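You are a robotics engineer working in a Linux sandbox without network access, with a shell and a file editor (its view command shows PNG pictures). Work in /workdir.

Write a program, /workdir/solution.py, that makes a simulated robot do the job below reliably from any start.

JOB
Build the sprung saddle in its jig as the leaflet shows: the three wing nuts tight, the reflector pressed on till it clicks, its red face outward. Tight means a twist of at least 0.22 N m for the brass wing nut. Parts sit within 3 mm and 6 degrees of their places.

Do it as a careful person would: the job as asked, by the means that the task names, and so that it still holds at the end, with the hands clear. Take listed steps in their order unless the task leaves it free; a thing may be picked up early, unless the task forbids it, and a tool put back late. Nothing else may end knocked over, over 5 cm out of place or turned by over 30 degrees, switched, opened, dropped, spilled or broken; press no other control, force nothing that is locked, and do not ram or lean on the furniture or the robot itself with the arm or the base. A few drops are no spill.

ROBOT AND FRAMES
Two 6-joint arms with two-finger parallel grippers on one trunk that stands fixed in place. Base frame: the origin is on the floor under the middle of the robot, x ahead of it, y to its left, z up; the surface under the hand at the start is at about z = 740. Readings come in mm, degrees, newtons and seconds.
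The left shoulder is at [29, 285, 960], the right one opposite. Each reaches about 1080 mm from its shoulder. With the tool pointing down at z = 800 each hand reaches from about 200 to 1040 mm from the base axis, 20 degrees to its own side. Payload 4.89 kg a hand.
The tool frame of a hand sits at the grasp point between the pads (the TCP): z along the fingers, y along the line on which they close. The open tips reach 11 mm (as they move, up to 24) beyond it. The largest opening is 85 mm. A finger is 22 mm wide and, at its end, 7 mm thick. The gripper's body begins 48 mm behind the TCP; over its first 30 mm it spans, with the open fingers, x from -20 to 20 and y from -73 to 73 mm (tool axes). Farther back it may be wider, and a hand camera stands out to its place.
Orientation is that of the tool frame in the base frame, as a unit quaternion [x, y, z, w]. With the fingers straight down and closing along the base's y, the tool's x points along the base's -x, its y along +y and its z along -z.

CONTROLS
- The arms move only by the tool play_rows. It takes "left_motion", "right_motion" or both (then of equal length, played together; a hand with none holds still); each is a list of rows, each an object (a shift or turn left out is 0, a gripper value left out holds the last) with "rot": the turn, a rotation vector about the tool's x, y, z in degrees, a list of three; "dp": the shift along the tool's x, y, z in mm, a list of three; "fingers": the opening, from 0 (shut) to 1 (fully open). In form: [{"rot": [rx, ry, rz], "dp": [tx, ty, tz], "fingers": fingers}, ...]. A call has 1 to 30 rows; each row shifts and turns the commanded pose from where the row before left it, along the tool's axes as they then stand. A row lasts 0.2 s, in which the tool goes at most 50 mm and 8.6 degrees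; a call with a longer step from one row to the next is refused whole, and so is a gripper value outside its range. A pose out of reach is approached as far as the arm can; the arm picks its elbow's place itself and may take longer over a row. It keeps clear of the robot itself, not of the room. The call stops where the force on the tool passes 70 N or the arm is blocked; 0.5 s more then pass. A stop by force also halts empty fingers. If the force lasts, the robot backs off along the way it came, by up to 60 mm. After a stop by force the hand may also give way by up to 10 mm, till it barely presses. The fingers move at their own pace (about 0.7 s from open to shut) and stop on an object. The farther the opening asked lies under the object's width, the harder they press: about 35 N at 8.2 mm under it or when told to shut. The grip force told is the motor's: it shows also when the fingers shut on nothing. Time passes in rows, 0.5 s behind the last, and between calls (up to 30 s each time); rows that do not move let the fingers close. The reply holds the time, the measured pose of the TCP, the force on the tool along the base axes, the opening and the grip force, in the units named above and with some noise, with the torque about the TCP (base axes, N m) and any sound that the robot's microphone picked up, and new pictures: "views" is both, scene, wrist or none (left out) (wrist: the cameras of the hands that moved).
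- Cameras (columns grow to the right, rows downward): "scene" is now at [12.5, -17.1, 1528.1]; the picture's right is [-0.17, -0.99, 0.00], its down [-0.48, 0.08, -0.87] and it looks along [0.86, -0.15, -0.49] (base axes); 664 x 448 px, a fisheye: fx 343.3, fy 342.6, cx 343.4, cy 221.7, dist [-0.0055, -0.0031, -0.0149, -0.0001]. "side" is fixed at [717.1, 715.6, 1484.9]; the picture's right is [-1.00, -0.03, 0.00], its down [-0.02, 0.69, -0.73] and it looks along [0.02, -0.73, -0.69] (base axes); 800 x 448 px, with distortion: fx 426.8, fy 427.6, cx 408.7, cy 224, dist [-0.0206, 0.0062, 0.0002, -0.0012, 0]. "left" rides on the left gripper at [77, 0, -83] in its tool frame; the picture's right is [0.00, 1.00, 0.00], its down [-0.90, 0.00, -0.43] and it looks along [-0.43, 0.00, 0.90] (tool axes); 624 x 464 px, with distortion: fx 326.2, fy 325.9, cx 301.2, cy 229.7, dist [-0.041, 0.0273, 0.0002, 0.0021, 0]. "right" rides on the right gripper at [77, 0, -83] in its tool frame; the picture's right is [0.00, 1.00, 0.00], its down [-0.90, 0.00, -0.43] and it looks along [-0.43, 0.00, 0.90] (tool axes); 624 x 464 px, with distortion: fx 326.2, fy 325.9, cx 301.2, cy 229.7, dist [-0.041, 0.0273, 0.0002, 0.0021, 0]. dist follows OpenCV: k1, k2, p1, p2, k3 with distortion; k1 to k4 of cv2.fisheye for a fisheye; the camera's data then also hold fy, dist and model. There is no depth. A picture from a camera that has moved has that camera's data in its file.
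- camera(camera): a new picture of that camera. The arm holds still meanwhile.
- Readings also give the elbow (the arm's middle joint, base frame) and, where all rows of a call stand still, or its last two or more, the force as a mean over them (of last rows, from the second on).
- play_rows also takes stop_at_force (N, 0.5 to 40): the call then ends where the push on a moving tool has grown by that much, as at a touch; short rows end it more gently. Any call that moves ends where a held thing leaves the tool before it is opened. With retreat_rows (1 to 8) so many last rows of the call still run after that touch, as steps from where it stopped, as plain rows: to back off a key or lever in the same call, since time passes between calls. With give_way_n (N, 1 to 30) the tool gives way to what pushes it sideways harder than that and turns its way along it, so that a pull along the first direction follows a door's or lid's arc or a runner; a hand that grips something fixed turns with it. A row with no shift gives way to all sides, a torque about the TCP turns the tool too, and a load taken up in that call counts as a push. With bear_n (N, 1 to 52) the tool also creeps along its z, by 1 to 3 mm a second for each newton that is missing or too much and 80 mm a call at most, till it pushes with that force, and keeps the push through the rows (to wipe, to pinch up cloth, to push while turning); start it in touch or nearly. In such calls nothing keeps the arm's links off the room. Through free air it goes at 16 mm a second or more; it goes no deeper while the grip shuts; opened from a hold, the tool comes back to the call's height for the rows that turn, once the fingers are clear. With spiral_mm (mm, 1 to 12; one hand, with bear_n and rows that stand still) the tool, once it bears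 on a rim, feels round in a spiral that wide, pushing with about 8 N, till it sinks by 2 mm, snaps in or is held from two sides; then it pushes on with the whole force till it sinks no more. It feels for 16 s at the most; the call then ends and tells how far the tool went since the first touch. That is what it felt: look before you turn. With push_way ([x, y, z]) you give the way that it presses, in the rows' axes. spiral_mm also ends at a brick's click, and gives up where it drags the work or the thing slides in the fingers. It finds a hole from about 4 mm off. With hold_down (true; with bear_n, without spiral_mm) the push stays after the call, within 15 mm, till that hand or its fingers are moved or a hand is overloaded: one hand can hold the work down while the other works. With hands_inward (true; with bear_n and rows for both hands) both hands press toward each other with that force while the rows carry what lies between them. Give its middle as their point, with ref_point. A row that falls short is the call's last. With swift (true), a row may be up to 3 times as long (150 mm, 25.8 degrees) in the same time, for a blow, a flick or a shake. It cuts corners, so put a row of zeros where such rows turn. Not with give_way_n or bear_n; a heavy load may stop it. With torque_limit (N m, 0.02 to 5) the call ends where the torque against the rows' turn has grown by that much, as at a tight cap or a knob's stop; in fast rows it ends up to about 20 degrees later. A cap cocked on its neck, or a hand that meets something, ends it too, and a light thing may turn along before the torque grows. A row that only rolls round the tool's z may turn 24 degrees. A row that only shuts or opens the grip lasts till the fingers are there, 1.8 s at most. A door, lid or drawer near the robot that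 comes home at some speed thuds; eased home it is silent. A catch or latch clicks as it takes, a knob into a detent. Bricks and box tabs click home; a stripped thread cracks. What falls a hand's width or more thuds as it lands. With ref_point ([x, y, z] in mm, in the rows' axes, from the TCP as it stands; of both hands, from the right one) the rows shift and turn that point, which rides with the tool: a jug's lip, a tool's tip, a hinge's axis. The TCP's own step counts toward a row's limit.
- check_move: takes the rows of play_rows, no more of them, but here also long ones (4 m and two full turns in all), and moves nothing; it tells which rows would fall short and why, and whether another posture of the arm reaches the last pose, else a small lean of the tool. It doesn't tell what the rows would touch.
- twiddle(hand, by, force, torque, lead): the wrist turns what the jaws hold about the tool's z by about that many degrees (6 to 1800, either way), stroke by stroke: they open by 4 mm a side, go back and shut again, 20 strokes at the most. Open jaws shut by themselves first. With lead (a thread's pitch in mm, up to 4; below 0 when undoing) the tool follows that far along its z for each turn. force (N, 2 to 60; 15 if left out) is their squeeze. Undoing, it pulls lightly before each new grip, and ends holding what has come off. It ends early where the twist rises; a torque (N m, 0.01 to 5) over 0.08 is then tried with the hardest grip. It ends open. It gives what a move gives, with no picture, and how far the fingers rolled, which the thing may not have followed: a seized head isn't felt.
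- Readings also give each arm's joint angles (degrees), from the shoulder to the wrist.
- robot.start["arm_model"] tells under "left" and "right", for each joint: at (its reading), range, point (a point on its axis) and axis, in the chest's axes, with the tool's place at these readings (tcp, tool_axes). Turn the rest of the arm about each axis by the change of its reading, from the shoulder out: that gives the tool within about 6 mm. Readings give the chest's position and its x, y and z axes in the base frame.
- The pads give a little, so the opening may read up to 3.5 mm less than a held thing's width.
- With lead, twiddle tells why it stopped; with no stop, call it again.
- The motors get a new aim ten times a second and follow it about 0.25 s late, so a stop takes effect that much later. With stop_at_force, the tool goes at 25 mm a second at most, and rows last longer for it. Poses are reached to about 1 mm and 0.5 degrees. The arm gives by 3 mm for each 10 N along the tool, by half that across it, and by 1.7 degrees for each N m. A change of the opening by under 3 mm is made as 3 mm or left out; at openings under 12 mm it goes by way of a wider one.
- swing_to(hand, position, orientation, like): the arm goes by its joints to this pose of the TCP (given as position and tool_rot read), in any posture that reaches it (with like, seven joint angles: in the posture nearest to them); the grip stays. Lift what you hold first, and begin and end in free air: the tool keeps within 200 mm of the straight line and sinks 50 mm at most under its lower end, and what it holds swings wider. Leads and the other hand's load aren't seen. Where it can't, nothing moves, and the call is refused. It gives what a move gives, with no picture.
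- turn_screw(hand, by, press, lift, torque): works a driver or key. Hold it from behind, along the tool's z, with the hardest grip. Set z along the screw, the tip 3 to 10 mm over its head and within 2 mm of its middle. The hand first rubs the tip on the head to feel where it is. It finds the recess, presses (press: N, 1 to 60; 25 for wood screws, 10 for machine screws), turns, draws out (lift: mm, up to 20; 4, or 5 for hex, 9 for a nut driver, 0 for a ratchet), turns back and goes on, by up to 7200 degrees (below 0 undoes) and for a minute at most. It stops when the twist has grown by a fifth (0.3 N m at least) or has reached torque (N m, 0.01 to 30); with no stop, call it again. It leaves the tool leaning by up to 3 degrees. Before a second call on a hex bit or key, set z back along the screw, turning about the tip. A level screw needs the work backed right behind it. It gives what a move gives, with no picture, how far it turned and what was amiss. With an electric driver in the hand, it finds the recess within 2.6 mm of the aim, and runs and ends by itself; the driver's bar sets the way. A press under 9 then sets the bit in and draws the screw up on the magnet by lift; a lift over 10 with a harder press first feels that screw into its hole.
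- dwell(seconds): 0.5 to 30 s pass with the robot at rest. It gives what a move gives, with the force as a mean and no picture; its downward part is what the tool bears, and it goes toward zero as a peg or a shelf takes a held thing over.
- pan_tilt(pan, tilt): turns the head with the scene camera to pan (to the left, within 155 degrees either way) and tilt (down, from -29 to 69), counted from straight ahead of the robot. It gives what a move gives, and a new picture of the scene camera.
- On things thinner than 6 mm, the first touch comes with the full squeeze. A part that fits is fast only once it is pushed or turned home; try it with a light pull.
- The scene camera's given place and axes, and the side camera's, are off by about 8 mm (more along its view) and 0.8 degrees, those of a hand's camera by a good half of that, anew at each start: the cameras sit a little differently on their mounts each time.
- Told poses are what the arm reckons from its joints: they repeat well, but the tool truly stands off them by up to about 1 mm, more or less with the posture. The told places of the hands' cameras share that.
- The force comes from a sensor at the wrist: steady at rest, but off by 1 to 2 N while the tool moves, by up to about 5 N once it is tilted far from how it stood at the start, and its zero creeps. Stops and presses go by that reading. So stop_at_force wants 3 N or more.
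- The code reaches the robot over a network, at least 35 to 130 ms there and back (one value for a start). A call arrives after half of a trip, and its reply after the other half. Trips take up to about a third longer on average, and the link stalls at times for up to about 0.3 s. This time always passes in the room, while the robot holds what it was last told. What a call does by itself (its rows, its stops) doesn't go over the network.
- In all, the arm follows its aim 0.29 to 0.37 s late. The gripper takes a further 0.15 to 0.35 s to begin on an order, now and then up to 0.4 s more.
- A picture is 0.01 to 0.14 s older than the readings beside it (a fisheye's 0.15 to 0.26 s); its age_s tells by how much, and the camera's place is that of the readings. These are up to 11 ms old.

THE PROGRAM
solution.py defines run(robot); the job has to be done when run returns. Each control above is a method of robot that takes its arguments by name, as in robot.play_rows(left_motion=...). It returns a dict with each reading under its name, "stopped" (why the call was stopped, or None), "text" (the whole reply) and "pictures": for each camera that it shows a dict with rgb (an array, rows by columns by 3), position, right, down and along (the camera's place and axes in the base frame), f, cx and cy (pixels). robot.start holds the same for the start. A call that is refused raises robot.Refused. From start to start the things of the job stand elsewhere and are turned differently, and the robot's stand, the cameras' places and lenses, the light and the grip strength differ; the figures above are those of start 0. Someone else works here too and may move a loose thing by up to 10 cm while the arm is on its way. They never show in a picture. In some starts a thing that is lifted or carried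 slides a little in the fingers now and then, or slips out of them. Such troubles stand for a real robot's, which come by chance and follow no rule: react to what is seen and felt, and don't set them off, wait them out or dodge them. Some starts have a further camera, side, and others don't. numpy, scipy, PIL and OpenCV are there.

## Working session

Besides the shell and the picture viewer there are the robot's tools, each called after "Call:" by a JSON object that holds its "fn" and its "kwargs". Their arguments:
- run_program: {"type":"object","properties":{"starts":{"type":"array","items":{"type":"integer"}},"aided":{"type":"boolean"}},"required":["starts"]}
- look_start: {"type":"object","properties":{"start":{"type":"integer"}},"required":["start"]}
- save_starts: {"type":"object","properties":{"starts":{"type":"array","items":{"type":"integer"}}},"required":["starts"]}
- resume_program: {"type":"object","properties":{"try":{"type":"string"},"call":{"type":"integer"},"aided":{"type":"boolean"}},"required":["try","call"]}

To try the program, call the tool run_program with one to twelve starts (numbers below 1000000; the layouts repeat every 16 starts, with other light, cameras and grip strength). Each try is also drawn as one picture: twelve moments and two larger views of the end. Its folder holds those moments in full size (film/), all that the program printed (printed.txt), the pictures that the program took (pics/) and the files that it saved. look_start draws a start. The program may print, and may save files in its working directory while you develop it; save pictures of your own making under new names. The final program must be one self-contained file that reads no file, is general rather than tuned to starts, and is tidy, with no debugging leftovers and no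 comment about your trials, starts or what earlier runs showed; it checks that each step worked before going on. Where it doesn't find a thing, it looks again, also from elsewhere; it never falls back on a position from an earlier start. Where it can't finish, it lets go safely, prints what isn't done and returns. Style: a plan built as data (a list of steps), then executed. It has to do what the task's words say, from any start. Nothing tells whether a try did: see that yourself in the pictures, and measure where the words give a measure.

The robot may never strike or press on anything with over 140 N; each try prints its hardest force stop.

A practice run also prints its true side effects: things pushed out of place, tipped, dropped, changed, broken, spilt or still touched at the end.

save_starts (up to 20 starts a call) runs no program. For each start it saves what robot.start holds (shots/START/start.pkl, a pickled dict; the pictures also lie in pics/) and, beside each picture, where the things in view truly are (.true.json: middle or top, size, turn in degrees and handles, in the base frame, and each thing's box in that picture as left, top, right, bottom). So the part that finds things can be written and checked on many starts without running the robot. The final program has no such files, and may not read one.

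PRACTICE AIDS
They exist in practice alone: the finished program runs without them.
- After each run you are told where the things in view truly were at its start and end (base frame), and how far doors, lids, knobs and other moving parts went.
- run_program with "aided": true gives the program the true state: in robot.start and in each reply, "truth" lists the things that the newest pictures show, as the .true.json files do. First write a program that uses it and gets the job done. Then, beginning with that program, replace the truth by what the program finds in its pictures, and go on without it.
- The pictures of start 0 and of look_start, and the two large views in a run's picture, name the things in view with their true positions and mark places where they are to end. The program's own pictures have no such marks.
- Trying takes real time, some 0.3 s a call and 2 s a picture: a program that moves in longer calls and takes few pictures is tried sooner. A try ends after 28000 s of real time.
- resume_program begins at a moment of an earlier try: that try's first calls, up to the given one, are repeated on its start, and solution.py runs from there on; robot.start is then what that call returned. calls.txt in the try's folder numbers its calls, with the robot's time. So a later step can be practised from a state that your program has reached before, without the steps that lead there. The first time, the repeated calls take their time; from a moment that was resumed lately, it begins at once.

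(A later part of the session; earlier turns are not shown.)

Call:
{"fn": "run_program", "kwargs": {"starts": [16,5,6,7,8,9,10,11,12,13,14,15], "aided": true}}

```text
start 16: the program ran to its end; ended at 12 s after 6 calls; force stops 0; side effects: none; picture: runs/007_start16/film.png
truly, at the start (base frame, mm): rubber spring seat middle [684.0, -394.0, 755.0], turned 118.0 degrees; coil spring middle [961.0, 39.0, 773.0], turned -87.0 degrees; spring cup middle [900.0, -181.0, 755.0], turned -42.0 degrees; rubber spring seat middle [715.0, -268.0, 755.0], turned 57.0 degrees; coil spring middle [905.0, -445.0, 756.0], turned -6.0 degrees; spring cup middle [884.0, -330.0, 755.0], turned 50.0 degrees; cream rubber buffer middle [713.0, 183.0, 754.0], turned -124.0 degrees; cream rubber buffer middle [587.0, 199.0, 745.0], turned 24.0 degrees; cream rubber buffer middle [766.0, 204.0, 754.0], turned 77.0 degrees; cream rubber buffer middle [779.0, 263.0, 754.0], turned -100.0 degrees; brass nose spacer middle [791.0, 398.0, 776.0], turned -102.0 degrees; black saddle frame middle [977.0, 299.0, 766.0], turned -179.0 degrees; seat post middle [735.0, 355.0, 801.0], turned -90.0 degrees; red post collar middle [601.0, 276.0, 747.0], turned 140.0 degrees; brass wing nut middle [681.0, -209.0, 760.0], turned -21.0 degrees; brass wing nut middle [795.0, -278.0, 760.0], turned -126.0 degrees
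truly, at the end (base frame, mm): rubber spring seat middle [684.0, -394.0, 755.0], turned 118.0 degrees; coil spring middle [961.0, 39.0, 773.0], turned -87.0 degrees; spring cup middle [900.0, -181.0, 755.0], turned -42.0 degrees; rubber spring seat middle [715.0, -268.0, 755.0], turned 57.0 degrees; coil spring middle [905.0, -445.0, 756.0], turned -6.0 degrees; spring cup middle [884.0, -330.0, 755.0], turned 50.0 degrees; cream rubber buffer middle [713.0, 183.0, 754.0], turned -124.0 degrees; cream rubber buffer middle [587.0, 199.0, 745.0], turned 24.0 degrees; cream rubber buffer middle [766.0, 204.0, 754.0], turned 77.0 degrees; cream rubber buffer middle [779.0, 263.0, 754.0], turned -100.0 degrees; brass nose spacer middle [791.0, 398.0, 776.0], turned -102.0 degrees; black saddle frame middle [977.0, 299.0, 766.0], turned -179.0 degrees; seat post middle [735.0, 355.0, 801.0], turned -90.0 degrees; red post collar middle [601.0, 276.0, 747.0], turned 140.0 degrees; brass wing nut middle [681.0, -209.0, 760.0], turned -21.0 degrees; brass wing nut middle [795.0, -278.0, 760.0], turned -126.0 degrees
9937.880486249924 9965.561383962631

start 5: the program ran to its end; ended at 13 s after 6 calls; force stops 0; side effects: none; picture: runs/007_start5/film.png
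truly, at the start (base frame, mm): rubber spring seat middle [714.0, -348.0, 751.0], turned -123.0 degrees; coil spring middle [955.0, -190.0, 773.0], turned -90.0 degrees; spring cup middle [1003.0, -120.0, 755.0], turned -175.0 degrees; rubber spring seat middle [801.0, -312.0, 755.0], turned -55.0 degrees; coil spring middle [922.0, -263.0, 773.0], turned -168.0 degrees; spring cup middle [870.0, -265.0, 755.0], turned -90.0 degrees; cream rubber buffer middle [780.0, 185.0, 754.0], turned -90.0 degrees; cream rubber buffer middle [759.0, 239.0, 754.0], turned -15.0 degrees; cream rubber buffer middle [852.0, 198.0, 754.0], turned -40.0 degrees; cream rubber buffer middle [838.0, 243.0, 754.0], turned -90.0 degrees; brass nose spacer middle [837.0, 334.0, 776.0], turned 163.0 degrees; black saddle frame middle [952.0, 279.0, 766.0], turned -90.0 degrees; seat post middle [785.0, 355.0, 801.0], turned -90.0 degrees; red post collar middle [580.0, 258.0, 747.0], turned 131.0 degrees; brass wing nut middle [778.0, -421.0, 749.0], turned 166.0 degrees; brass wing nut middle [968.0, -339.0, 760.0], turned 75.0 degrees
truly, at the end (base frame, mm): rubber spring seat middle [714.0, -348.0, 751.0], turned -123.0 degrees; coil spring middle [955.0, -190.0, 773.0], turned -90.0 degrees; spring cup middle [1003.0, -120.0, 755.0], turned -175.0 degrees; rubber spring seat middle [801.0, -312.0, 755.0], turned -55.0 degrees; coil spring middle [922.0, -263.0, 773.0], turned -168.0 degrees; spring cup middle [870.0, -265.0, 755.0], turned -90.0 degrees; cream rubber buffer middle [780.0, 185.0, 754.0], turned -90.0 degrees; cream rubber buffer middle [759.0, 239.0, 754.0], turned -15.0 degrees; cream rubber buffer middle [852.0, 198.0, 754.0], turned -40.0 degrees; cream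 rubber buffer middle [838.0, 243.0, 754.0], turned -90.0 degrees; brass nose spacer middle [837.0, 334.0, 776.0], turned 163.0 degrees; black saddle frame middle [952.0, 279.0, 766.0], turned -90.0 degrees; seat post middle [785.0, 355.0, 801.0], turned -90.0 degrees; red post collar middle [580.0, 258.0, 747.0], turned 131.0 degrees; brass wing nut middle [778.0, -421.0, 749.0], turned 166.0 degrees; brass wing nut middle [968.0, -339.0, 760.0], turned 75.0 degrees
9980.688695192337 4.651825189590454

start 6: the program ran to its end; ended at 12 s after 6 calls; force stops 0; side effects: none; picture: runs/007_start6/film.png
truly, at the start (base frame, mm): rubber spring seat middle [725.0, -390.0, 755.0], turned 49.0 degrees; coil spring middle [880.0, -182.0, 773.0], turned -30.0 degrees; spring cup middle [820.0, -190.0, 755.0], turned -90.0 degrees; rubber spring seat middle [739.0, -217.0, 755.0], turned 124.0 degrees; coil spring middle [941.0, -253.0, 773.0], turned -94.0 degrees; spring cup middle [911.0, -306.0, 755.0], turned -1.0 degrees; cream rubber buffer middle [685.0, 175.0, 754.0], turned 159.0 degrees; cream rubber buffer middle [572.0, 417.0, 745.0], turned -37.0 degrees; cream rubber buffer middle [794.0, 217.0, 754.0], turned 77.0 degrees; cream rubber buffer middle [804.0, 397.0, 754.0], turned 27.0 degrees; brass nose spacer middle [819.0, 340.0, 776.0], turned 115.0 degrees; black saddle frame middle [902.0, 279.0, 766.0], turned -90.0 degrees; seat post middle [735.0, 355.0, 801.0], turned -90.0 degrees; red post collar middle [675.0, 367.0, 754.0], turned -80.0 degrees; brass wing nut middle [632.0, -233.0, 751.0], turned 164.0 degrees; brass wing nut middle [825.0, -379.0, 760.0], turned 56.0 degrees
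truly, at the end (base frame, mm): rubber spring seat middle [725.0, -390.0, 755.0], turned 49.0 degrees; coil spring middle [880.0, -182.0, 773.0], turned -30.0 degrees; spring cup middle [820.0, -190.0, 755.0], turned -90.0 degrees; rubber spring seat middle [739.0, -217.0, 755.0], turned 124.0 degrees; coil spring middle [941.0, -253.0, 773.0], turned -94.0 degrees; spring cup middle [911.0, -306.0, 755.0], turned -1.0 degrees; cream rubber buffer middle [685.0, 175.0, 754.0], turned 159.0 degrees; cream rubber buffer middle [572.0, 417.0, 745.0], turned -37.0 degrees; cream rubber buffer middle [794.0, 217.0, 754.0], turned 77.0 degrees; cream rubber buffer middle [804.0, 397.0, 754.0], turned 27.0 degrees; brass nose spacer middle [819.0, 340.0, 776.0], turned 115.0 degrees; black saddle frame middle [902.0, 279.0, 766.0], turned -90.0 degrees; seat post middle [735.0, 355.0, 801.0], turned -90.0 degrees; red post collar middle [675.0, 367.0, 754.0], turned -80.0 degrees; brass wing nut middle [632.0, -233.0, 751.0], turned 164.0 degrees; brass wing nut middle [825.0, -379.0, 760.0], turned 56.0 degrees
9937.980878829956 9966.100731372833

start 7: the program ran to its end; ended at 12 s after 6 calls; force stops 0; side effects: none; picture: runs/007_start7/film.png
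truly, at the start (base frame, mm): rubber spring seat middle [585.0, -255.0, 746.0], turned 146.0 degrees; coil spring middle [944.0, -206.0, 773.0], turned 115.0 degrees; spring cup middle [878.0, -196.0, 755.0], turned 33.0 degrees; rubber spring seat middle [697.0, -196.0, 755.0], turned -35.0 degrees; coil spring middle [963.0, -325.0, 773.0], turned 76.0 degrees; spring cup middle [841.0, -383.0, 755.0], turned -158.0 degrees; cream rubber buffer middle [744.0, 183.0, 754.0], turned -84.0 degrees; cream rubber buffer middle [739.0, 313.0, 754.0], turned -73.0 degrees; cream rubber buffer middle [788.0, 185.0, 754.0], turned -90.0 degrees; cream rubber buffer middle [810.0, 396.0, 754.0], turned 63.0 degrees; brass nose spacer middle [800.0, 355.0, 776.0], turned -90.0 degrees; black saddle frame middle [902.0, 279.0, 766.0], turned -90.0 degrees; seat post middle [735.0, 355.0, 801.0], turned -90.0 degrees; red post collar middle [568.0, 283.0, 747.0], turned 50.0 degrees; brass wing nut middle [777.0, -197.0, 760.0], turned -63.0 degrees; brass wing nut middle [959.0, -270.0, 760.0], turned 161.0 degrees
truly, at the end (base frame, mm): rubber spring seat middle [585.0, -255.0, 746.0], turned 146.0 degrees; coil spring middle [944.0, -206.0, 773.0], turned 115.0 degrees; spring cup middle [878.0, -196.0, 755.0], turned 33.0 degrees; rubber spring seat middle [697.0, -196.0, 755.0], turned -35.0 degrees; coil spring middle [963.0, -325.0, 773.0], turned 76.0 degrees; spring cup middle [841.0, -383.0, 755.0], turned -158.0 degrees; cream rubber buffer middle [744.0, 183.0, 754.0], turned -84.0 degrees; cream rubber buffer middle [739.0, 313.0, 754.0], turned -73.0 degrees; cream rubber buffer middle [788.0, 185.0, 754.0], turned -90.0 degrees; cream rubber buffer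 middle [810.0, 396.0, 754.0], turned 63.0 degrees; brass nose spacer middle [800.0, 355.0, 776.0], turned -90.0 degrees; black saddle frame middle [902.0, 279.0, 766.0], turned -90.0 degrees; seat post middle [735.0, 355.0, 801.0], turned -90.0 degrees; red post collar middle [568.0, 283.0, 747.0], turned 50.0 degrees; brass wing nut middle [777.0, -197.0, 760.0], turned -63.0 degrees; brass wing nut middle [959.0, -270.0, 760.0], turned 161.0 degrees
15.919028043746948 39.719443559646606

start 8: the program ran to its end; ended at 12 s after 6 calls; force stops 0; side effects: none; picture: runs/007_start8/film.png
truly, at the start (base frame, mm): rubber spring seat middle [573.0, -301.0, 746.0], turned -112.0 degrees; coil spring middle [905.0, -190.0, 773.0], turned -90.0 degrees; spring cup middle [826.0, -172.0, 755.0], turned 13.0 degrees; rubber spring seat middle [643.0, -252.0, 746.0], turned 122.0 degrees; coil spring middle [962.0, -349.0, 773.0], turned -67.0 degrees; spring cup middle [842.0, -245.0, 755.0], turned 17.0 degrees; cream rubber buffer middle [726.0, 155.0, 754.0], turned -94.0 degrees; cream rubber buffer middle [673.0, 312.0, 750.0], turned -90.0 degrees; cream rubber buffer middle [885.0, 397.0, 754.0], turned -107.0 degrees; cream rubber buffer middle [823.0, 358.0, 754.0], turned -91.0 degrees; brass nose spacer middle [825.0, 237.0, 776.0], turned -64.0 degrees; black saddle frame middle [998.0, 302.0, 765.0], turned -179.0 degrees; seat post middle [735.0, 355.0, 801.0], turned -90.0 degrees; red post collar middle [694.0, 445.0, 747.0], turned 59.0 degrees; brass wing nut middle [753.0, -272.0, 760.0], turned 92.0 degrees; brass wing nut middle [920.0, -268.0, 760.0], turned 127.0 degrees
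truly, at the end (base frame, mm): rubber spring seat middle [573.0, -301.0, 746.0], turned -112.0 degrees; coil spring middle [905.0, -190.0, 773.0], turned -90.0 degrees; spring cup middle [826.0, -172.0, 755.0], turned 13.0 degrees; rubber spring seat middle [643.0, -252.0, 746.0], turned 122.0 degrees; coil spring middle [962.0, -349.0, 773.0], turned -67.0 degrees; spring cup middle [842.0, -245.0, 755.0], turned 17.0 degrees; cream rubber buffer middle [726.0, 155.0, 754.0], turned -94.0 degrees; cream rubber buffer middle [673.0, 312.0, 750.0], turned -90.0 degrees; cream rubber buffer middle [885.0, 397.0, 754.0], turned -107.0 degrees; cream rubber buffer middle [823.0, 358.0, 754.0], turned -91.0 degrees; brass nose spacer middle [825.0, 237.0, 776.0], turned -64.0 degrees; black saddle frame middle [998.0, 302.0, 765.0], turned -179.0 degrees; seat post middle [735.0, 355.0, 801.0], turned -90.0 degrees; red post collar middle [694.0, 445.0, 747.0], turned 59.0 degrees; brass wing nut middle [753.0, -272.0, 760.0], turned 92.0 degrees; brass wing nut middle [920.0, -268.0, 760.0], turned 127.0 degrees
17.681952953338623 42.102426290512085

start 9: the program ran to its end; ended at 12 s after 6 calls; force stops 0; side effects: none; picture: runs/007_start9/film.png
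truly, at the start (base frame, mm): rubber spring seat middle [731.0, -413.0, 752.0], turned -13.0 degrees; coil spring middle [886.0, -166.0, 773.0], turned 86.0 degrees; spring cup middle [831.0, -218.0, 755.0], turned 79.0 degrees; rubber spring seat middle [692.0, -270.0, 755.0], turned 24.0 degrees; coil spring middle [804.0, -445.0, 757.0], turned 174.0 degrees; spring cup middle [871.0, -326.0, 755.0], turned -42.0 degrees; cream rubber buffer middle [726.0, 169.0, 754.0], turned -19.0 degrees; cream rubber buffer middle [514.0, 225.0, 745.0], turned 69.0 degrees; cream rubber buffer middle [788.0, 185.0, 754.0], turned -90.0 degrees; cream rubber buffer middle [784.0, 234.0, 754.0], turned -160.0 degrees; brass nose spacer middle [788.0, 347.0, 776.0], turned 52.0 degrees; black saddle frame middle [902.0, 279.0, 766.0], turned -90.0 degrees; seat post middle [735.0, 355.0, 801.0], turned -90.0 degrees; red post collar middle [601.0, 203.0, 747.0], turned -92.0 degrees; brass wing nut middle [756.0, -191.0, 760.0], turned -4.0 degrees; brass wing nut middle [970.0, -412.0, 754.0], turned -116.0 degrees
truly, at the end (base frame, mm): rubber spring seat middle [731.0, -413.0, 752.0], turned -13.0 degrees; coil spring middle [886.0, -166.0, 773.0], turned 86.0 degrees; spring cup middle [831.0, -218.0, 755.0], turned 79.0 degrees; rubber spring seat middle [692.0, -270.0, 755.0], turned 24.0 degrees; coil spring middle [804.0, -445.0, 757.0], turned 174.0 degrees; spring cup middle [871.0, -326.0, 755.0], turned -42.0 degrees; cream rubber buffer middle [726.0, 169.0, 754.0], turned -19.0 degrees; cream rubber buffer middle [514.0, 225.0, 745.0], turned 69.0 degrees; cream rubber buffer middle [788.0, 185.0, 754.0], turned -90.0 degrees; cream rubber buffer middle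 [784.0, 234.0, 754.0], turned -160.0 degrees; brass nose spacer middle [788.0, 347.0, 776.0], turned 52.0 degrees; black saddle frame middle [902.0, 279.0, 766.0], turned -90.0 degrees; seat post middle [735.0, 355.0, 801.0], turned -90.0 degrees; red post collar middle [601.0, 203.0, 747.0], turned -92.0 degrees; brass wing nut middle [756.0, -191.0, 760.0], turned -4.0 degrees; brass wing nut middle [970.0, -412.0, 754.0], turned -116.0 degrees
9980.822798490524 3.694007396697998

start 10: the program ran to its end; ended at 12 s after 6 calls; force stops 0; side effects: none; picture: runs/007_start10/film.png
truly, at the start (base frame, mm): rubber spring seat middle [760.0, -111.0, 755.0], turned 26.0 degrees; coil spring middle [950.0, -75.0, 773.0], turned -98.0 degrees; spring cup middle [820.0, -90.0, 755.0], turned -90.0 degrees; rubber spring seat middle [673.0, -145.0, 753.0], turned 1.0 degrees; coil spring middle [845.0, -348.0, 756.0], turned 176.0 degrees; spring cup middle [985.0, -170.0, 753.0], turned -68.0 degrees; cream rubber buffer middle [756.0, 286.0, 754.0], turned 81.0 degrees; cream rubber buffer middle [717.0, 390.0, 754.0], turned -113.0 degrees; cream rubber buffer middle [804.0, 309.0, 754.0], turned 44.0 degrees; cream rubber buffer middle [763.0, 378.0, 754.0], turned 18.0 degrees; brass nose spacer middle [780.0, 423.0, 776.0], turned 178.0 degrees; black saddle frame middle [902.0, 379.0, 766.0], turned -90.0 degrees; seat post middle [735.0, 455.0, 801.0], turned -90.0 degrees; red post collar middle [668.0, 547.0, 747.0], turned -109.0 degrees; brass wing nut middle [756.0, -364.0, 751.0], turned -69.0 degrees; brass wing nut middle [788.0, -231.0, 760.0], turned 52.0 degrees
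truly, at the end (base frame, mm): rubber spring seat middle [760.0, -111.0, 755.0], turned 26.0 degrees; coil spring middle [950.0, -75.0, 773.0], turned -98.0 degrees; spring cup middle [820.0, -90.0, 755.0], turned -90.0 degrees; rubber spring seat middle [673.0, -145.0, 753.0], turned 1.0 degrees; coil spring middle [845.0, -348.0, 756.0], turned 176.0 degrees; spring cup middle [985.0, -170.0, 753.0], turned -68.0 degrees; cream rubber buffer middle [756.0, 286.0, 754.0], turned 81.0 degrees; cream rubber buffer middle [717.0, 390.0, 754.0], turned -113.0 degrees; cream rubber buffer middle [804.0, 309.0, 754.0], turned 44.0 degrees; cream rubber buffer middle [763.0, 378.0, 754.0], turned 18.0 degrees; brass nose spacer middle [780.0, 423.0, 776.0], turned 178.0 degrees; black saddle frame middle [902.0, 379.0, 766.0], turned -90.0 degrees; seat post middle [735.0, 455.0, 801.0], turned -90.0 degrees; red post collar middle [668.0, 547.0, 747.0], turned -109.0 degrees; brass wing nut middle [756.0, -364.0, 751.0], turned -69.0 degrees; brass wing nut middle [788.0, -231.0, 760.0], turned 52.0 degrees
9980.08355641365 2.6734437942504883

start 11: the program ran to its end; ended at 12 s after 6 calls; force stops 0; side effects: none; picture: runs/007_start11/film.png
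truly, at the start (base frame, mm): rubber spring seat middle [790.0, -290.0, 755.0], turned -90.0 degrees; coil spring middle [1007.0, -226.0, 773.0], turned -73.0 degrees; spring cup middle [883.0, -287.0, 755.0], turned 129.0 degrees; rubber spring seat middle [719.0, -453.0, 752.0], turned -69.0 degrees; coil spring middle [1010.0, -484.0, 773.0], turned 103.0 degrees; spring cup middle [909.0, -369.0, 755.0], turned 0.0 degrees; cream rubber buffer middle [780.0, 85.0, 754.0], turned -90.0 degrees; cream rubber buffer middle [754.0, 187.0, 754.0], turned -12.0 degrees; cream rubber buffer middle [838.0, 85.0, 754.0], turned -90.0 degrees; cream rubber buffer middle [723.0, 91.0, 751.0], turned 19.0 degrees; brass nose spacer middle [861.0, 278.0, 776.0], turned 99.0 degrees; black saddle frame middle [952.0, 179.0, 766.0], turned -90.0 degrees; seat post middle [785.0, 255.0, 801.0], turned -90.0 degrees; red post collar middle [686.0, 337.0, 747.0], turned -159.0 degrees; brass wing nut middle [659.0, -330.0, 751.0], turned -163.0 degrees; brass wing nut middle [841.0, -477.0, 760.0], turned 1.0 degrees
truly, at the end (base frame, mm): rubber spring seat middle [790.0, -290.0, 755.0], turned -90.0 degrees; coil spring middle [1007.0, -226.0, 773.0], turned -73.0 degrees; spring cup middle [883.0, -287.0, 755.0], turned 129.0 degrees; rubber spring seat middle [719.0, -453.0, 752.0], turned -69.0 degrees; coil spring middle [1010.0, -484.0, 773.0], turned 103.0 degrees; spring cup middle [909.0, -369.0, 755.0], turned 0.0 degrees; cream rubber buffer middle [780.0, 85.0, 754.0], turned -90.0 degrees; cream rubber buffer middle [754.0, 187.0, 754.0], turned -12.0 degrees; cream rubber buffer middle [838.0, 85.0, 754.0], turned -90.0 degrees; cream rubber buffer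 middle [723.0, 91.0, 751.0], turned 19.0 degrees; brass nose spacer middle [861.0, 278.0, 776.0], turned 99.0 degrees; black saddle frame middle [952.0, 179.0, 766.0], turned -90.0 degrees; seat post middle [785.0, 255.0, 801.0], turned -90.0 degrees; red post collar middle [686.0, 337.0, 747.0], turned -159.0 degrees; brass wing nut middle [659.0, -330.0, 751.0], turned -163.0 degrees; brass wing nut middle [841.0, -477.0, 760.0], turned 1.0 degrees
9979.900030136108 2.311004638671875

start 12: the program ran to its end; ended at 12 s after 6 calls; force stops 0; side effects: none; picture: runs/007_start12/film.png
truly, at the start (base frame, mm): rubber spring seat middle [755.0, -362.0, 746.0], turned -5.0 degrees; coil spring middle [877.0, -100.0, 773.0], turned 96.0 degrees; spring cup middle [947.0, -75.0, 755.0], turned -161.0 degrees; rubber spring seat middle [652.0, -133.0, 746.0], turned 61.0 degrees; coil spring middle [948.0, -162.0, 773.0], turned 73.0 degrees; spring cup middle [871.0, -262.0, 755.0], turned -8.0 degrees; cream rubber buffer middle [708.0, 290.0, 754.0], turned 139.0 degrees; cream rubber buffer middle [555.0, 343.0, 745.0], turned -62.0 degrees; cream rubber buffer middle [787.0, 324.0, 754.0], turned -44.0 degrees; cream rubber buffer middle [694.0, 246.0, 754.0], turned -72.0 degrees; brass nose spacer middle [780.0, 457.0, 776.0], turned -78.0 degrees; black saddle frame middle [900.0, 432.0, 766.0], turned -89.0 degrees; seat post middle [735.0, 455.0, 801.0], turned -90.0 degrees; red post collar middle [698.0, 400.0, 756.0], turned -14.0 degrees; brass wing nut middle [694.0, -276.0, 760.0], turned -131.0 degrees; brass wing nut middle [797.0, -218.0, 760.0], turned -107.0 degrees
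truly, at the end (base frame, mm): rubber spring seat middle [755.0, -362.0, 746.0], turned -5.0 degrees; coil spring middle [877.0, -100.0, 773.0], turned 96.0 degrees; spring cup middle [947.0, -75.0, 755.0], turned -161.0 degrees; rubber spring seat middle [652.0, -133.0, 746.0], turned 61.0 degrees; coil spring middle [948.0, -162.0, 773.0], turned 73.0 degrees; spring cup middle [871.0, -262.0, 755.0], turned -8.0 degrees; cream rubber buffer middle [708.0, 290.0, 754.0], turned 139.0 degrees; cream rubber buffer middle [555.0, 343.0, 745.0], turned -62.0 degrees; cream rubber buffer middle [787.0, 324.0, 754.0], turned -44.0 degrees; cream rubber buffer middle [694.0, 246.0, 754.0], turned -72.0 degrees; brass nose spacer middle [780.0, 457.0, 776.0], turned -78.0 degrees; black saddle frame middle [900.0, 432.0, 766.0], turned -89.0 degrees; seat post middle [735.0, 455.0, 801.0], turned -90.0 degrees; red post collar middle [698.0, 400.0, 756.0], turned -14.0 degrees; brass wing nut middle [694.0, -276.0, 760.0], turned -131.0 degrees; brass wing nut middle [797.0, -218.0, 760.0], turned -107.0 degrees
17.57260823249817 42.83694624900818

start 13: the program ran to its end; ended at 12 s after 6 calls; force stops 0; side effects: none; picture: runs/007_start13/film.png
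truly, at the start (base frame, mm): rubber spring seat middle [756.0, -387.0, 755.0], turned 100.0 degrees; coil spring middle [872.0, -222.0, 773.0], turned -26.0 degrees; spring cup middle [809.0, -253.0, 755.0], turned 106.0 degrees; rubber spring seat middle [690.0, -264.0, 755.0], turned 52.0 degrees; coil spring middle [931.0, -316.0, 773.0], turned 145.0 degrees; spring cup middle [820.0, -315.0, 755.0], turned -90.0 degrees; cream rubber buffer middle [990.0, 235.0, 750.0], turned -94.0 degrees; cream rubber buffer middle [692.0, 194.0, 754.0], turned -150.0 degrees; cream rubber buffer middle [786.0, 149.0, 754.0], turned -168.0 degrees; cream rubber buffer middle [811.0, 359.0, 750.0], turned -115.0 degrees; brass nose spacer middle [797.0, 265.0, 776.0], turned 79.0 degrees; black saddle frame middle [902.0, 229.0, 766.0], turned -90.0 degrees; seat post middle [735.0, 305.0, 801.0], turned -90.0 degrees; red post collar middle [685.0, 277.0, 756.0], turned -33.0 degrees; brass wing nut middle [603.0, -335.0, 751.0], turned -116.0 degrees; brass wing nut middle [948.0, -449.0, 760.0], turned 148.0 degrees
truly, at the end (base frame, mm): rubber spring seat middle [756.0, -387.0, 755.0], turned 100.0 degrees; coil spring middle [872.0, -222.0, 773.0], turned -26.0 degrees; spring cup middle [809.0, -253.0, 755.0], turned 106.0 degrees; rubber spring seat middle [690.0, -264.0, 755.0], turned 52.0 degrees; coil spring middle [931.0, -316.0, 773.0], turned 145.0 degrees; spring cup middle [820.0, -315.0, 755.0], turned -90.0 degrees; cream rubber buffer middle [990.0, 235.0, 750.0], turned -94.0 degrees; cream rubber buffer middle [692.0, 194.0, 754.0], turned -150.0 degrees; cream rubber buffer middle [786.0, 149.0, 754.0], turned -168.0 degrees; cream rubber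 buffer middle [811.0, 359.0, 750.0], turned -115.0 degrees; brass nose spacer middle [797.0, 265.0, 776.0], turned 79.0 degrees; black saddle frame middle [902.0, 229.0, 766.0], turned -90.0 degrees; seat post middle [735.0, 305.0, 801.0], turned -90.0 degrees; red post collar middle [685.0, 277.0, 756.0], turned -33.0 degrees; brass wing nut middle [603.0, -335.0, 751.0], turned -116.0 degrees; brass wing nut middle [948.0, -449.0, 760.0], turned 148.0 degrees
9936.945015192032 9961.987442731857

start 14: the program ran to its end; ended at 12 s after 6 calls; force stops 0; side effects: none; picture: runs/007_start14/film.png
truly, at the start (base frame, mm): rubber spring seat middle [642.0, -352.0, 746.0], turned -17.0 degrees; coil spring middle [932.0, -71.0, 773.0], turned 171.0 degrees; spring cup middle [871.0, -75.0, 755.0], turned -94.0 degrees; rubber spring seat middle [748.0, -205.0, 755.0], turned 6.0 degrees; coil spring middle [876.0, -183.0, 773.0], turned -40.0 degrees; spring cup middle [982.0, -348.0, 746.0], turned 113.0 degrees; cream rubber buffer middle [703.0, 263.0, 754.0], turned -65.0 degrees; cream rubber buffer middle [747.0, 499.0, 754.0], turned 125.0 degrees; cream rubber buffer middle [788.0, 285.0, 754.0], turned -90.0 degrees; cream rubber buffer middle [776.0, 361.0, 754.0], turned 28.0 degrees; brass nose spacer middle [800.0, 455.0, 776.0], turned -90.0 degrees; black saddle frame middle [902.0, 379.0, 766.0], turned -90.0 degrees; seat post middle [735.0, 455.0, 801.0], turned -90.0 degrees; red post collar middle [589.0, 344.0, 747.0], turned -15.0 degrees; brass wing nut middle [664.0, -138.0, 749.0], turned 87.0 degrees; brass wing nut middle [816.0, -291.0, 760.0], turned -23.0 degrees
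truly, at the end (base frame, mm): rubber spring seat middle [642.0, -352.0, 746.0], turned -17.0 degrees; coil spring middle [932.0, -71.0, 773.0], turned 171.0 degrees; spring cup middle [871.0, -75.0, 755.0], turned -94.0 degrees; rubber spring seat middle [748.0, -205.0, 755.0], turned 6.0 degrees; coil spring middle [876.0, -183.0, 773.0], turned -40.0 degrees; spring cup middle [982.0, -348.0, 746.0], turned 113.0 degrees; cream rubber buffer middle [703.0, 263.0, 754.0], turned -65.0 degrees; cream rubber buffer middle [747.0, 499.0, 754.0], turned 125.0 degrees; cream rubber buffer middle [788.0, 285.0, 754.0], turned -90.0 degrees; cream rubber buffer middle [776.0, 361.0, 754.0], turned 28.0 degrees; brass nose spacer middle [800.0, 455.0, 776.0], turned -90.0 degrees; black saddle frame middle [902.0, 379.0, 766.0], turned -90.0 degrees; seat post middle [735.0, 455.0, 801.0], turned -90.0 degrees; red post collar middle [589.0, 344.0, 747.0], turned -15.0 degrees; brass wing nut middle [664.0, -138.0, 749.0], turned 87.0 degrees; brass wing nut middle [816.0, -291.0, 760.0], turned -23.0 degrees
9937.695713996887 9965.180156707764

start 15: the program ran to its end; ended at 13 s after 6 calls; force stops 0; side effects: none; picture: runs/007_start15/film.png
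truly, at the start (base frame, mm): rubber spring seat middle [723.0, -370.0, 746.0], turned -10.0 degrees; coil spring middle [945.0, -70.0, 773.0], turned -97.0 degrees; spring cup middle [830.0, -74.0, 755.0], turned -121.0 degrees; rubber spring seat middle [611.0, -85.0, 746.0], turned 160.0 degrees; coil spring middle [874.0, -296.0, 773.0], turned -93.0 degrees; spring cup middle [875.0, -161.0, 755.0], turned 177.0 degrees; cream rubber buffer middle [730.0, 285.0, 754.0], turned -90.0 degrees; cream rubber buffer middle [597.0, 312.0, 745.0], turned 153.0 degrees; cream rubber buffer middle [774.0, 299.0, 754.0], turned -112.0 degrees; cream rubber buffer middle [791.0, 509.0, 750.0], turned 142.0 degrees; brass nose spacer middle [775.0, 434.0, 776.0], turned -15.0 degrees; black saddle frame middle [959.0, 434.0, 766.0], turned 153.0 degrees; seat post middle [735.0, 455.0, 801.0], turned -90.0 degrees; red post collar middle [601.0, 370.0, 747.0], turned 52.0 degrees; brass wing nut middle [708.0, -207.0, 760.0], turned 124.0 degrees; brass wing nut middle [968.0, -192.0, 760.0], turned -128.0 degrees
truly, at the end (base frame, mm): rubber spring seat middle [723.0, -370.0, 746.0], turned -10.0 degrees; coil spring middle [945.0, -70.0, 773.0], turned -97.0 degrees; spring cup middle [830.0, -74.0, 755.0], turned -121.0 degrees; rubber spring seat middle [611.0, -85.0, 746.0], turned 160.0 degrees; coil spring middle [874.0, -296.0, 773.0], turned -93.0 degrees; spring cup middle [875.0, -161.0, 755.0], turned 177.0 degrees; cream rubber buffer middle [730.0, 285.0, 754.0], turned -90.0 degrees; cream rubber buffer middle [597.0, 312.0, 745.0], turned 153.0 degrees; cream rubber buffer middle [774.0, 299.0, 754.0], turned -112.0 degrees; cream rubber buffer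 middle [791.0, 509.0, 750.0], turned 142.0 degrees; brass nose spacer middle [775.0, 434.0, 776.0], turned -15.0 degrees; black saddle frame middle [959.0, 434.0, 766.0], turned 153.0 degrees; seat post middle [735.0, 455.0, 801.0], turned -90.0 degrees; red post collar middle [601.0, 370.0, 747.0], turned 52.0 degrees; brass wing nut middle [708.0, -207.0, 760.0], turned 124.0 degrees; brass wing nut middle [968.0, -192.0, 760.0], turned -128.0 degrees
18.153311252593994 42.659767627716064
```

```bash
cd /workdir && ls -la . dev dev/src && cat dev/src/10_geometry.py
```

```text
.:
total 52
drwxr-xr-x  8 agent agent  4096 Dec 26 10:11 .
drwxr-xr-x 22 root  root   4096 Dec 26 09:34 ..
drwxr-xr-x  3 agent agent  4096 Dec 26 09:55 dev
drwxr-xr-x  2 agent agent  4096 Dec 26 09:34 pics
drwxr-xr-x 21 agent agent  4096 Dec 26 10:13 runs
drwxr-xr-x 22 agent agent  4096 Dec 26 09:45 shots
-rw-r--r--  1 agent agent 16452 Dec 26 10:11 solution.py
drwxr-xr-x  3 agent agent  4096 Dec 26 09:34 start0
drwxr-xr-x  2 agent agent  4096 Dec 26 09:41 tmp

dev:
total 32
drwxr-xr-x 3 agent agent 4096 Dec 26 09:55 .
drwxr-xr-x 8 agent agent 4096 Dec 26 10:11 ..
-rw-r--r-- 1 agent agent 2650 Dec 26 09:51 ba.py
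-rw-r--r-- 1 agent agent 4788 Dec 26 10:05 dims.py
-rw-r--r-- 1 agent agent 1652 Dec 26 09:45 exlib.py
-rw-r--r-- 1 agent agent 1595 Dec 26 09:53 rect.py
drwxr-xr-x 2 agent agent 4096 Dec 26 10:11 src

dev/src:
total 28
drwxr-xr-x 2 agent agent 4096 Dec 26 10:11 .
drwxr-xr-x 3 agent agent 4096 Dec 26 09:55 ..
-rw-r--r-- 1 agent agent 8139 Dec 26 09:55 10_geometry.py
-rw-r--r-- 1 agent agent 4234 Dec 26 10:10 20_shapes.py
-rw-r--r-- 1 agent agent 3158 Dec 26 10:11 40_arm.py
import cv2
import numpy as np
from scipy.spatial.transform import Rotation

X, Y, Z = np.eye(3)


# ---------------------------------------------------------------- poses (4 x 4, mm and degrees)

def unit(v):
    return v / np.maximum(np.linalg.norm(v, axis=-1, keepdims=True), 1e-9)


def shift(x=0.0, y=0.0, z=0.0):
    T = np.eye(4)
    T[:3, 3] = x, y, z
    return T


def turn(axis, degrees=1.0):
    T = np.eye(4)
    T[:3, :3] = Rotation.from_rotvec(np.radians(degrees) * np.asarray(axis, float)).as_matrix()
    return T


def about(point, T):
    return shift(*point) @ T @ shift(*-np.asarray(point))


def inverse(T):
    return np.linalg.inv(T)


def carry(T, points):
    return points @ T[:3, :3].T + T[:3, 3]


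def rotvec(T):
    return np.degrees(Rotation.from_matrix(T[:3, :3]).as_rotvec())


def angle(a, b):
    return np.degrees(np.arccos(np.clip(unit(a) @ unit(b), -1, 1)))


def align(a, b):
    """The least turn that takes direction a to direction b."""
    axis = np.cross(a, b)
    return turn(unit(axis) if np.linalg.norm(axis) > 1e-9 else unit(np.cross(a, [0.8, 0.6, 0.01])), angle(a, b))


def heading(v):
    return np.degrees(np.arctan2(v[1], v[0]))


def apart(a, b):
    """The level distance between two points."""
    return np.hypot(a[0] - b[0], a[1] - b[1])


def thin(count, most):
    """Indices of at most so many of count items, evenly spread."""
    return np.linspace(0, count - 1, min(count, most)).astype(int)


# ---------------------------------------------------------------- solids

def polygon_distance(corners, points):
    """Signed distance of plane points from a polygon, below zero inside."""
    near, inside = np.full(len(points), np.inf), np.zeros(len(points), bool)
    for a, b in zip(corners, np.roll(corners, -1, 0)):
        e, w = b - a, points - a
        if a[0] != 0 or b[0] != 0:
            near = np.minimum(near, np.linalg.norm(w - np.clip(w @ e / (e @ e), 0, 1)[:, None] * e, axis=1))
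        if e[1] != 0:
            inside ^= ((a[1] > points[:, 1]) != (b[1] > points[:, 1])) & (w[:, 0] < e[0] * w[:, 1] / e[1])
    return np.where(inside, -near, near)


def sides(corners, spacing):
    """For each side of a counter-clockwise polygon: its start, points along it, its way and its outward normal."""
    for a, b in zip(corners, np.roll(corners, -1, 0)):
        n = max(1, round(np.linalg.norm(b - a) / spacing))
        way = unit(b - a)
        yield a, a + np.outer((np.arange(n) + 0.5) / n, b - a), way, np.array([way[1], -way[0]])


class Piece:
    """A swept polygon. edges: rows of (point, way, the normals of both faces); skin: rows of (point, normal)."""

    def __init__(self, edges, skin, distance, paint, place):
        edges, skin = np.array(edges, float), np.array(skin, float)
        self.edges, self.skin = edges @ place[:3, :3].T, skin @ place[:3, :3].T
        self.edges[:, 0] += place[:3, 3]
        self.skin[:, 0] += place[:3, 3]
        self.paint = paint
        self.distance = lambda points: distance(carry(inverse(place), points))


def lathe(profile, paint, place=np.eye(4), spacing=2.0):
    """A profile of (radius, height) turned about z."""
    profile = np.array(profile, float)
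    faces = list(sides(profile, spacing))
    edges, skin = [], []

    def spun(v, a):
        return v[0] * np.cos(a), v[0] * np.sin(a), v[1]

    def ring(radius):
        return np.linspace(0, 2 * np.pi, max(6, round(2 * np.pi * radius / spacing)), endpoint=False)

    for (corner, points, way, normal), (_, _, _, before) in zip(faces, faces[-1:] + faces):
        if corner[0] > 0:
            edges += [(spun(corner, a), (-np.sin(a), np.cos(a), 0), spun(before, a), spun(normal, a))
                      for a in ring(corner[0])]
        for p in points[points[:, 0] > 0]:
            skin += [(spun(p, a), spun(normal, a)) for a in ring(p[0])]
            if normal[0] > 0.5:
                half = np.pi / 36
                edges += [(spun(p, a), spun(way, a), spun(normal, a - half), spun(normal, a + half))
                          for a in np.arange(36) * 2 * half]
    return Piece(edges, skin, lambda q: polygon_distance(profile, np.c_[np.hypot(q[:, 0], q[:, 1]), q[:, 2]]),
                 paint, place)


def prism(outline, low, high, paint, place=np.eye(4), spacing=2.0):
    """An outline of (x, y) drawn up from z = low to high."""
    outline = np.array(outline, float) + [1e-6, 0]
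    faces = list(sides(outline, spacing))
    n = max(1, round((high - low) / spacing))
    levels = low + (np.arange(n) + 0.5) / n * (high - low)
    edges, skin = [], []
    for (corner, points, way, normal), (_, _, _, before) in zip(faces, faces[-1:] + faces):
        edges += [((*corner, z), Z, (*before, 0), (*normal, 0)) for z in levels]
        edges += [((*p, z), (*way, 0), (*normal, 0), cap) for p in points for z, cap in ((low, -Z), (high, Z))]
        skin += [((*p, z), (*normal, 0)) for p in points for z in levels]
    (x0, y0), (x1, y1) = outline.min(0), outline.max(0)
    grid = np.mgrid[x0 + spacing / 2:x1:spacing, y0 + spacing / 2:y1:spacing].reshape(2, -1).T
    skin += [((*p, z), cap) for p in grid[polygon_distance(outline, grid) < 0] for z, cap in ((low, -Z), (high, Z))]

    def distance(q):
        d = np.c_[polygon_distance(outline, q[:, :2]), np.maximum(low - q[:, 2], q[:, 2] - high)]
        return np.linalg.norm(np.maximum(d, 0), axis=1) + np.minimum(d.max(1), 0)
    return Piece(edges, skin, distance, paint, place)


def tube(inner, outer, low, high, paint, place=np.eye(4)):
    return lathe([(inner, low), (outer, low), (outer, high), (inner, high)], paint, place)


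def block(xs, ys, zs, paint, place=np.eye(4)):
    return prism([(xs[0], ys[0]), (xs[1], ys[0]), (xs[1], ys[1]), (xs[0], ys[1])], *zs, paint, place)


class Solid:
    """A union of pieces: its edges, its painted skin, and a grid that tells what is inside."""

    def __init__(self, *pieces, cell=0.6):
        edges, skin, paint = [], [], []
        for piece in pieces:
            e, s = piece.edges, piece.skin
            for other in pieces:
                if other is not piece:
                    off = 0.2 * unit(e[:, 2] - e[:, 3])
                    e = e[np.minimum(other.distance(e[:, 0] + off), other.distance(e[:, 0] - off)) > 0]
                    s = s[other.distance(s[:, 0] + 0.2 * s[:, 1]) > 0]
            edges.append(e)
            skin.append(s)
            paint += [piece.paint] * len(s)
        self.edges, self.skin, self.paint = np.concatenate(edges), np.concatenate(skin), np.array(paint)
        self.sharp = np.sum(self.edges[:, 2] * self.edges[:, 3], 1) < 0.8
        self.points = np.r_[self.edges[self.sharp, 0], self.skin[:, 0]]
        self.low, self.high, self.cell = self.points.min(0), self.points.max(0), cell
        self.middle, self.radius = (self.low + self.high) / 2, np.linalg.norm(self.high - self.low) / 2
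        self.filled = np.zeros(((self.high - self.low) / cell).astype(int) + 2, bool)
        for piece in pieces:
            first, last = ((f(piece.edges[:, 0], 0) - self.low) / cell for f in (np.min, np.max))
            cells = np.mgrid[tuple(slice(max(0, int(a)), int(b) + 1) for a, b in zip(first, last))].reshape(3, -1).T
            cells = cells[piece.distance(self.low + (cells + 0.5) * cell) < -0.55 * cell]
            self.filled[tuple(cells.T)] = True

    def hides(self, points, eye):
        """Which of the points, in the solid's own frame, it hides from the eye."""
        way = unit(eye - points) + 1e-9
        ends = np.sort([(self.low - points) / way, (self.high - points) / way], 0)
        enter, leave = np.maximum(ends[0].max(1), 0.8), ends[1].min(1)
        hidden, through = np.zeros(len(points), bool), np.flatnonzero(leave > enter)
        if len(through):
            steps = np.arange(0, (leave - enter).max(), 2 * self.cell)
            t = np.minimum(enter[through, None] + steps, leave[through, None])
            cells = (points[through, None] + t[..., None] * way[through, None] - self.low) / self.cell
            hidden[through] = self.filled[tuple(np.maximum(cells, 0).astype(int).transpose(2, 0, 1))].any(1)
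        return hidden
```

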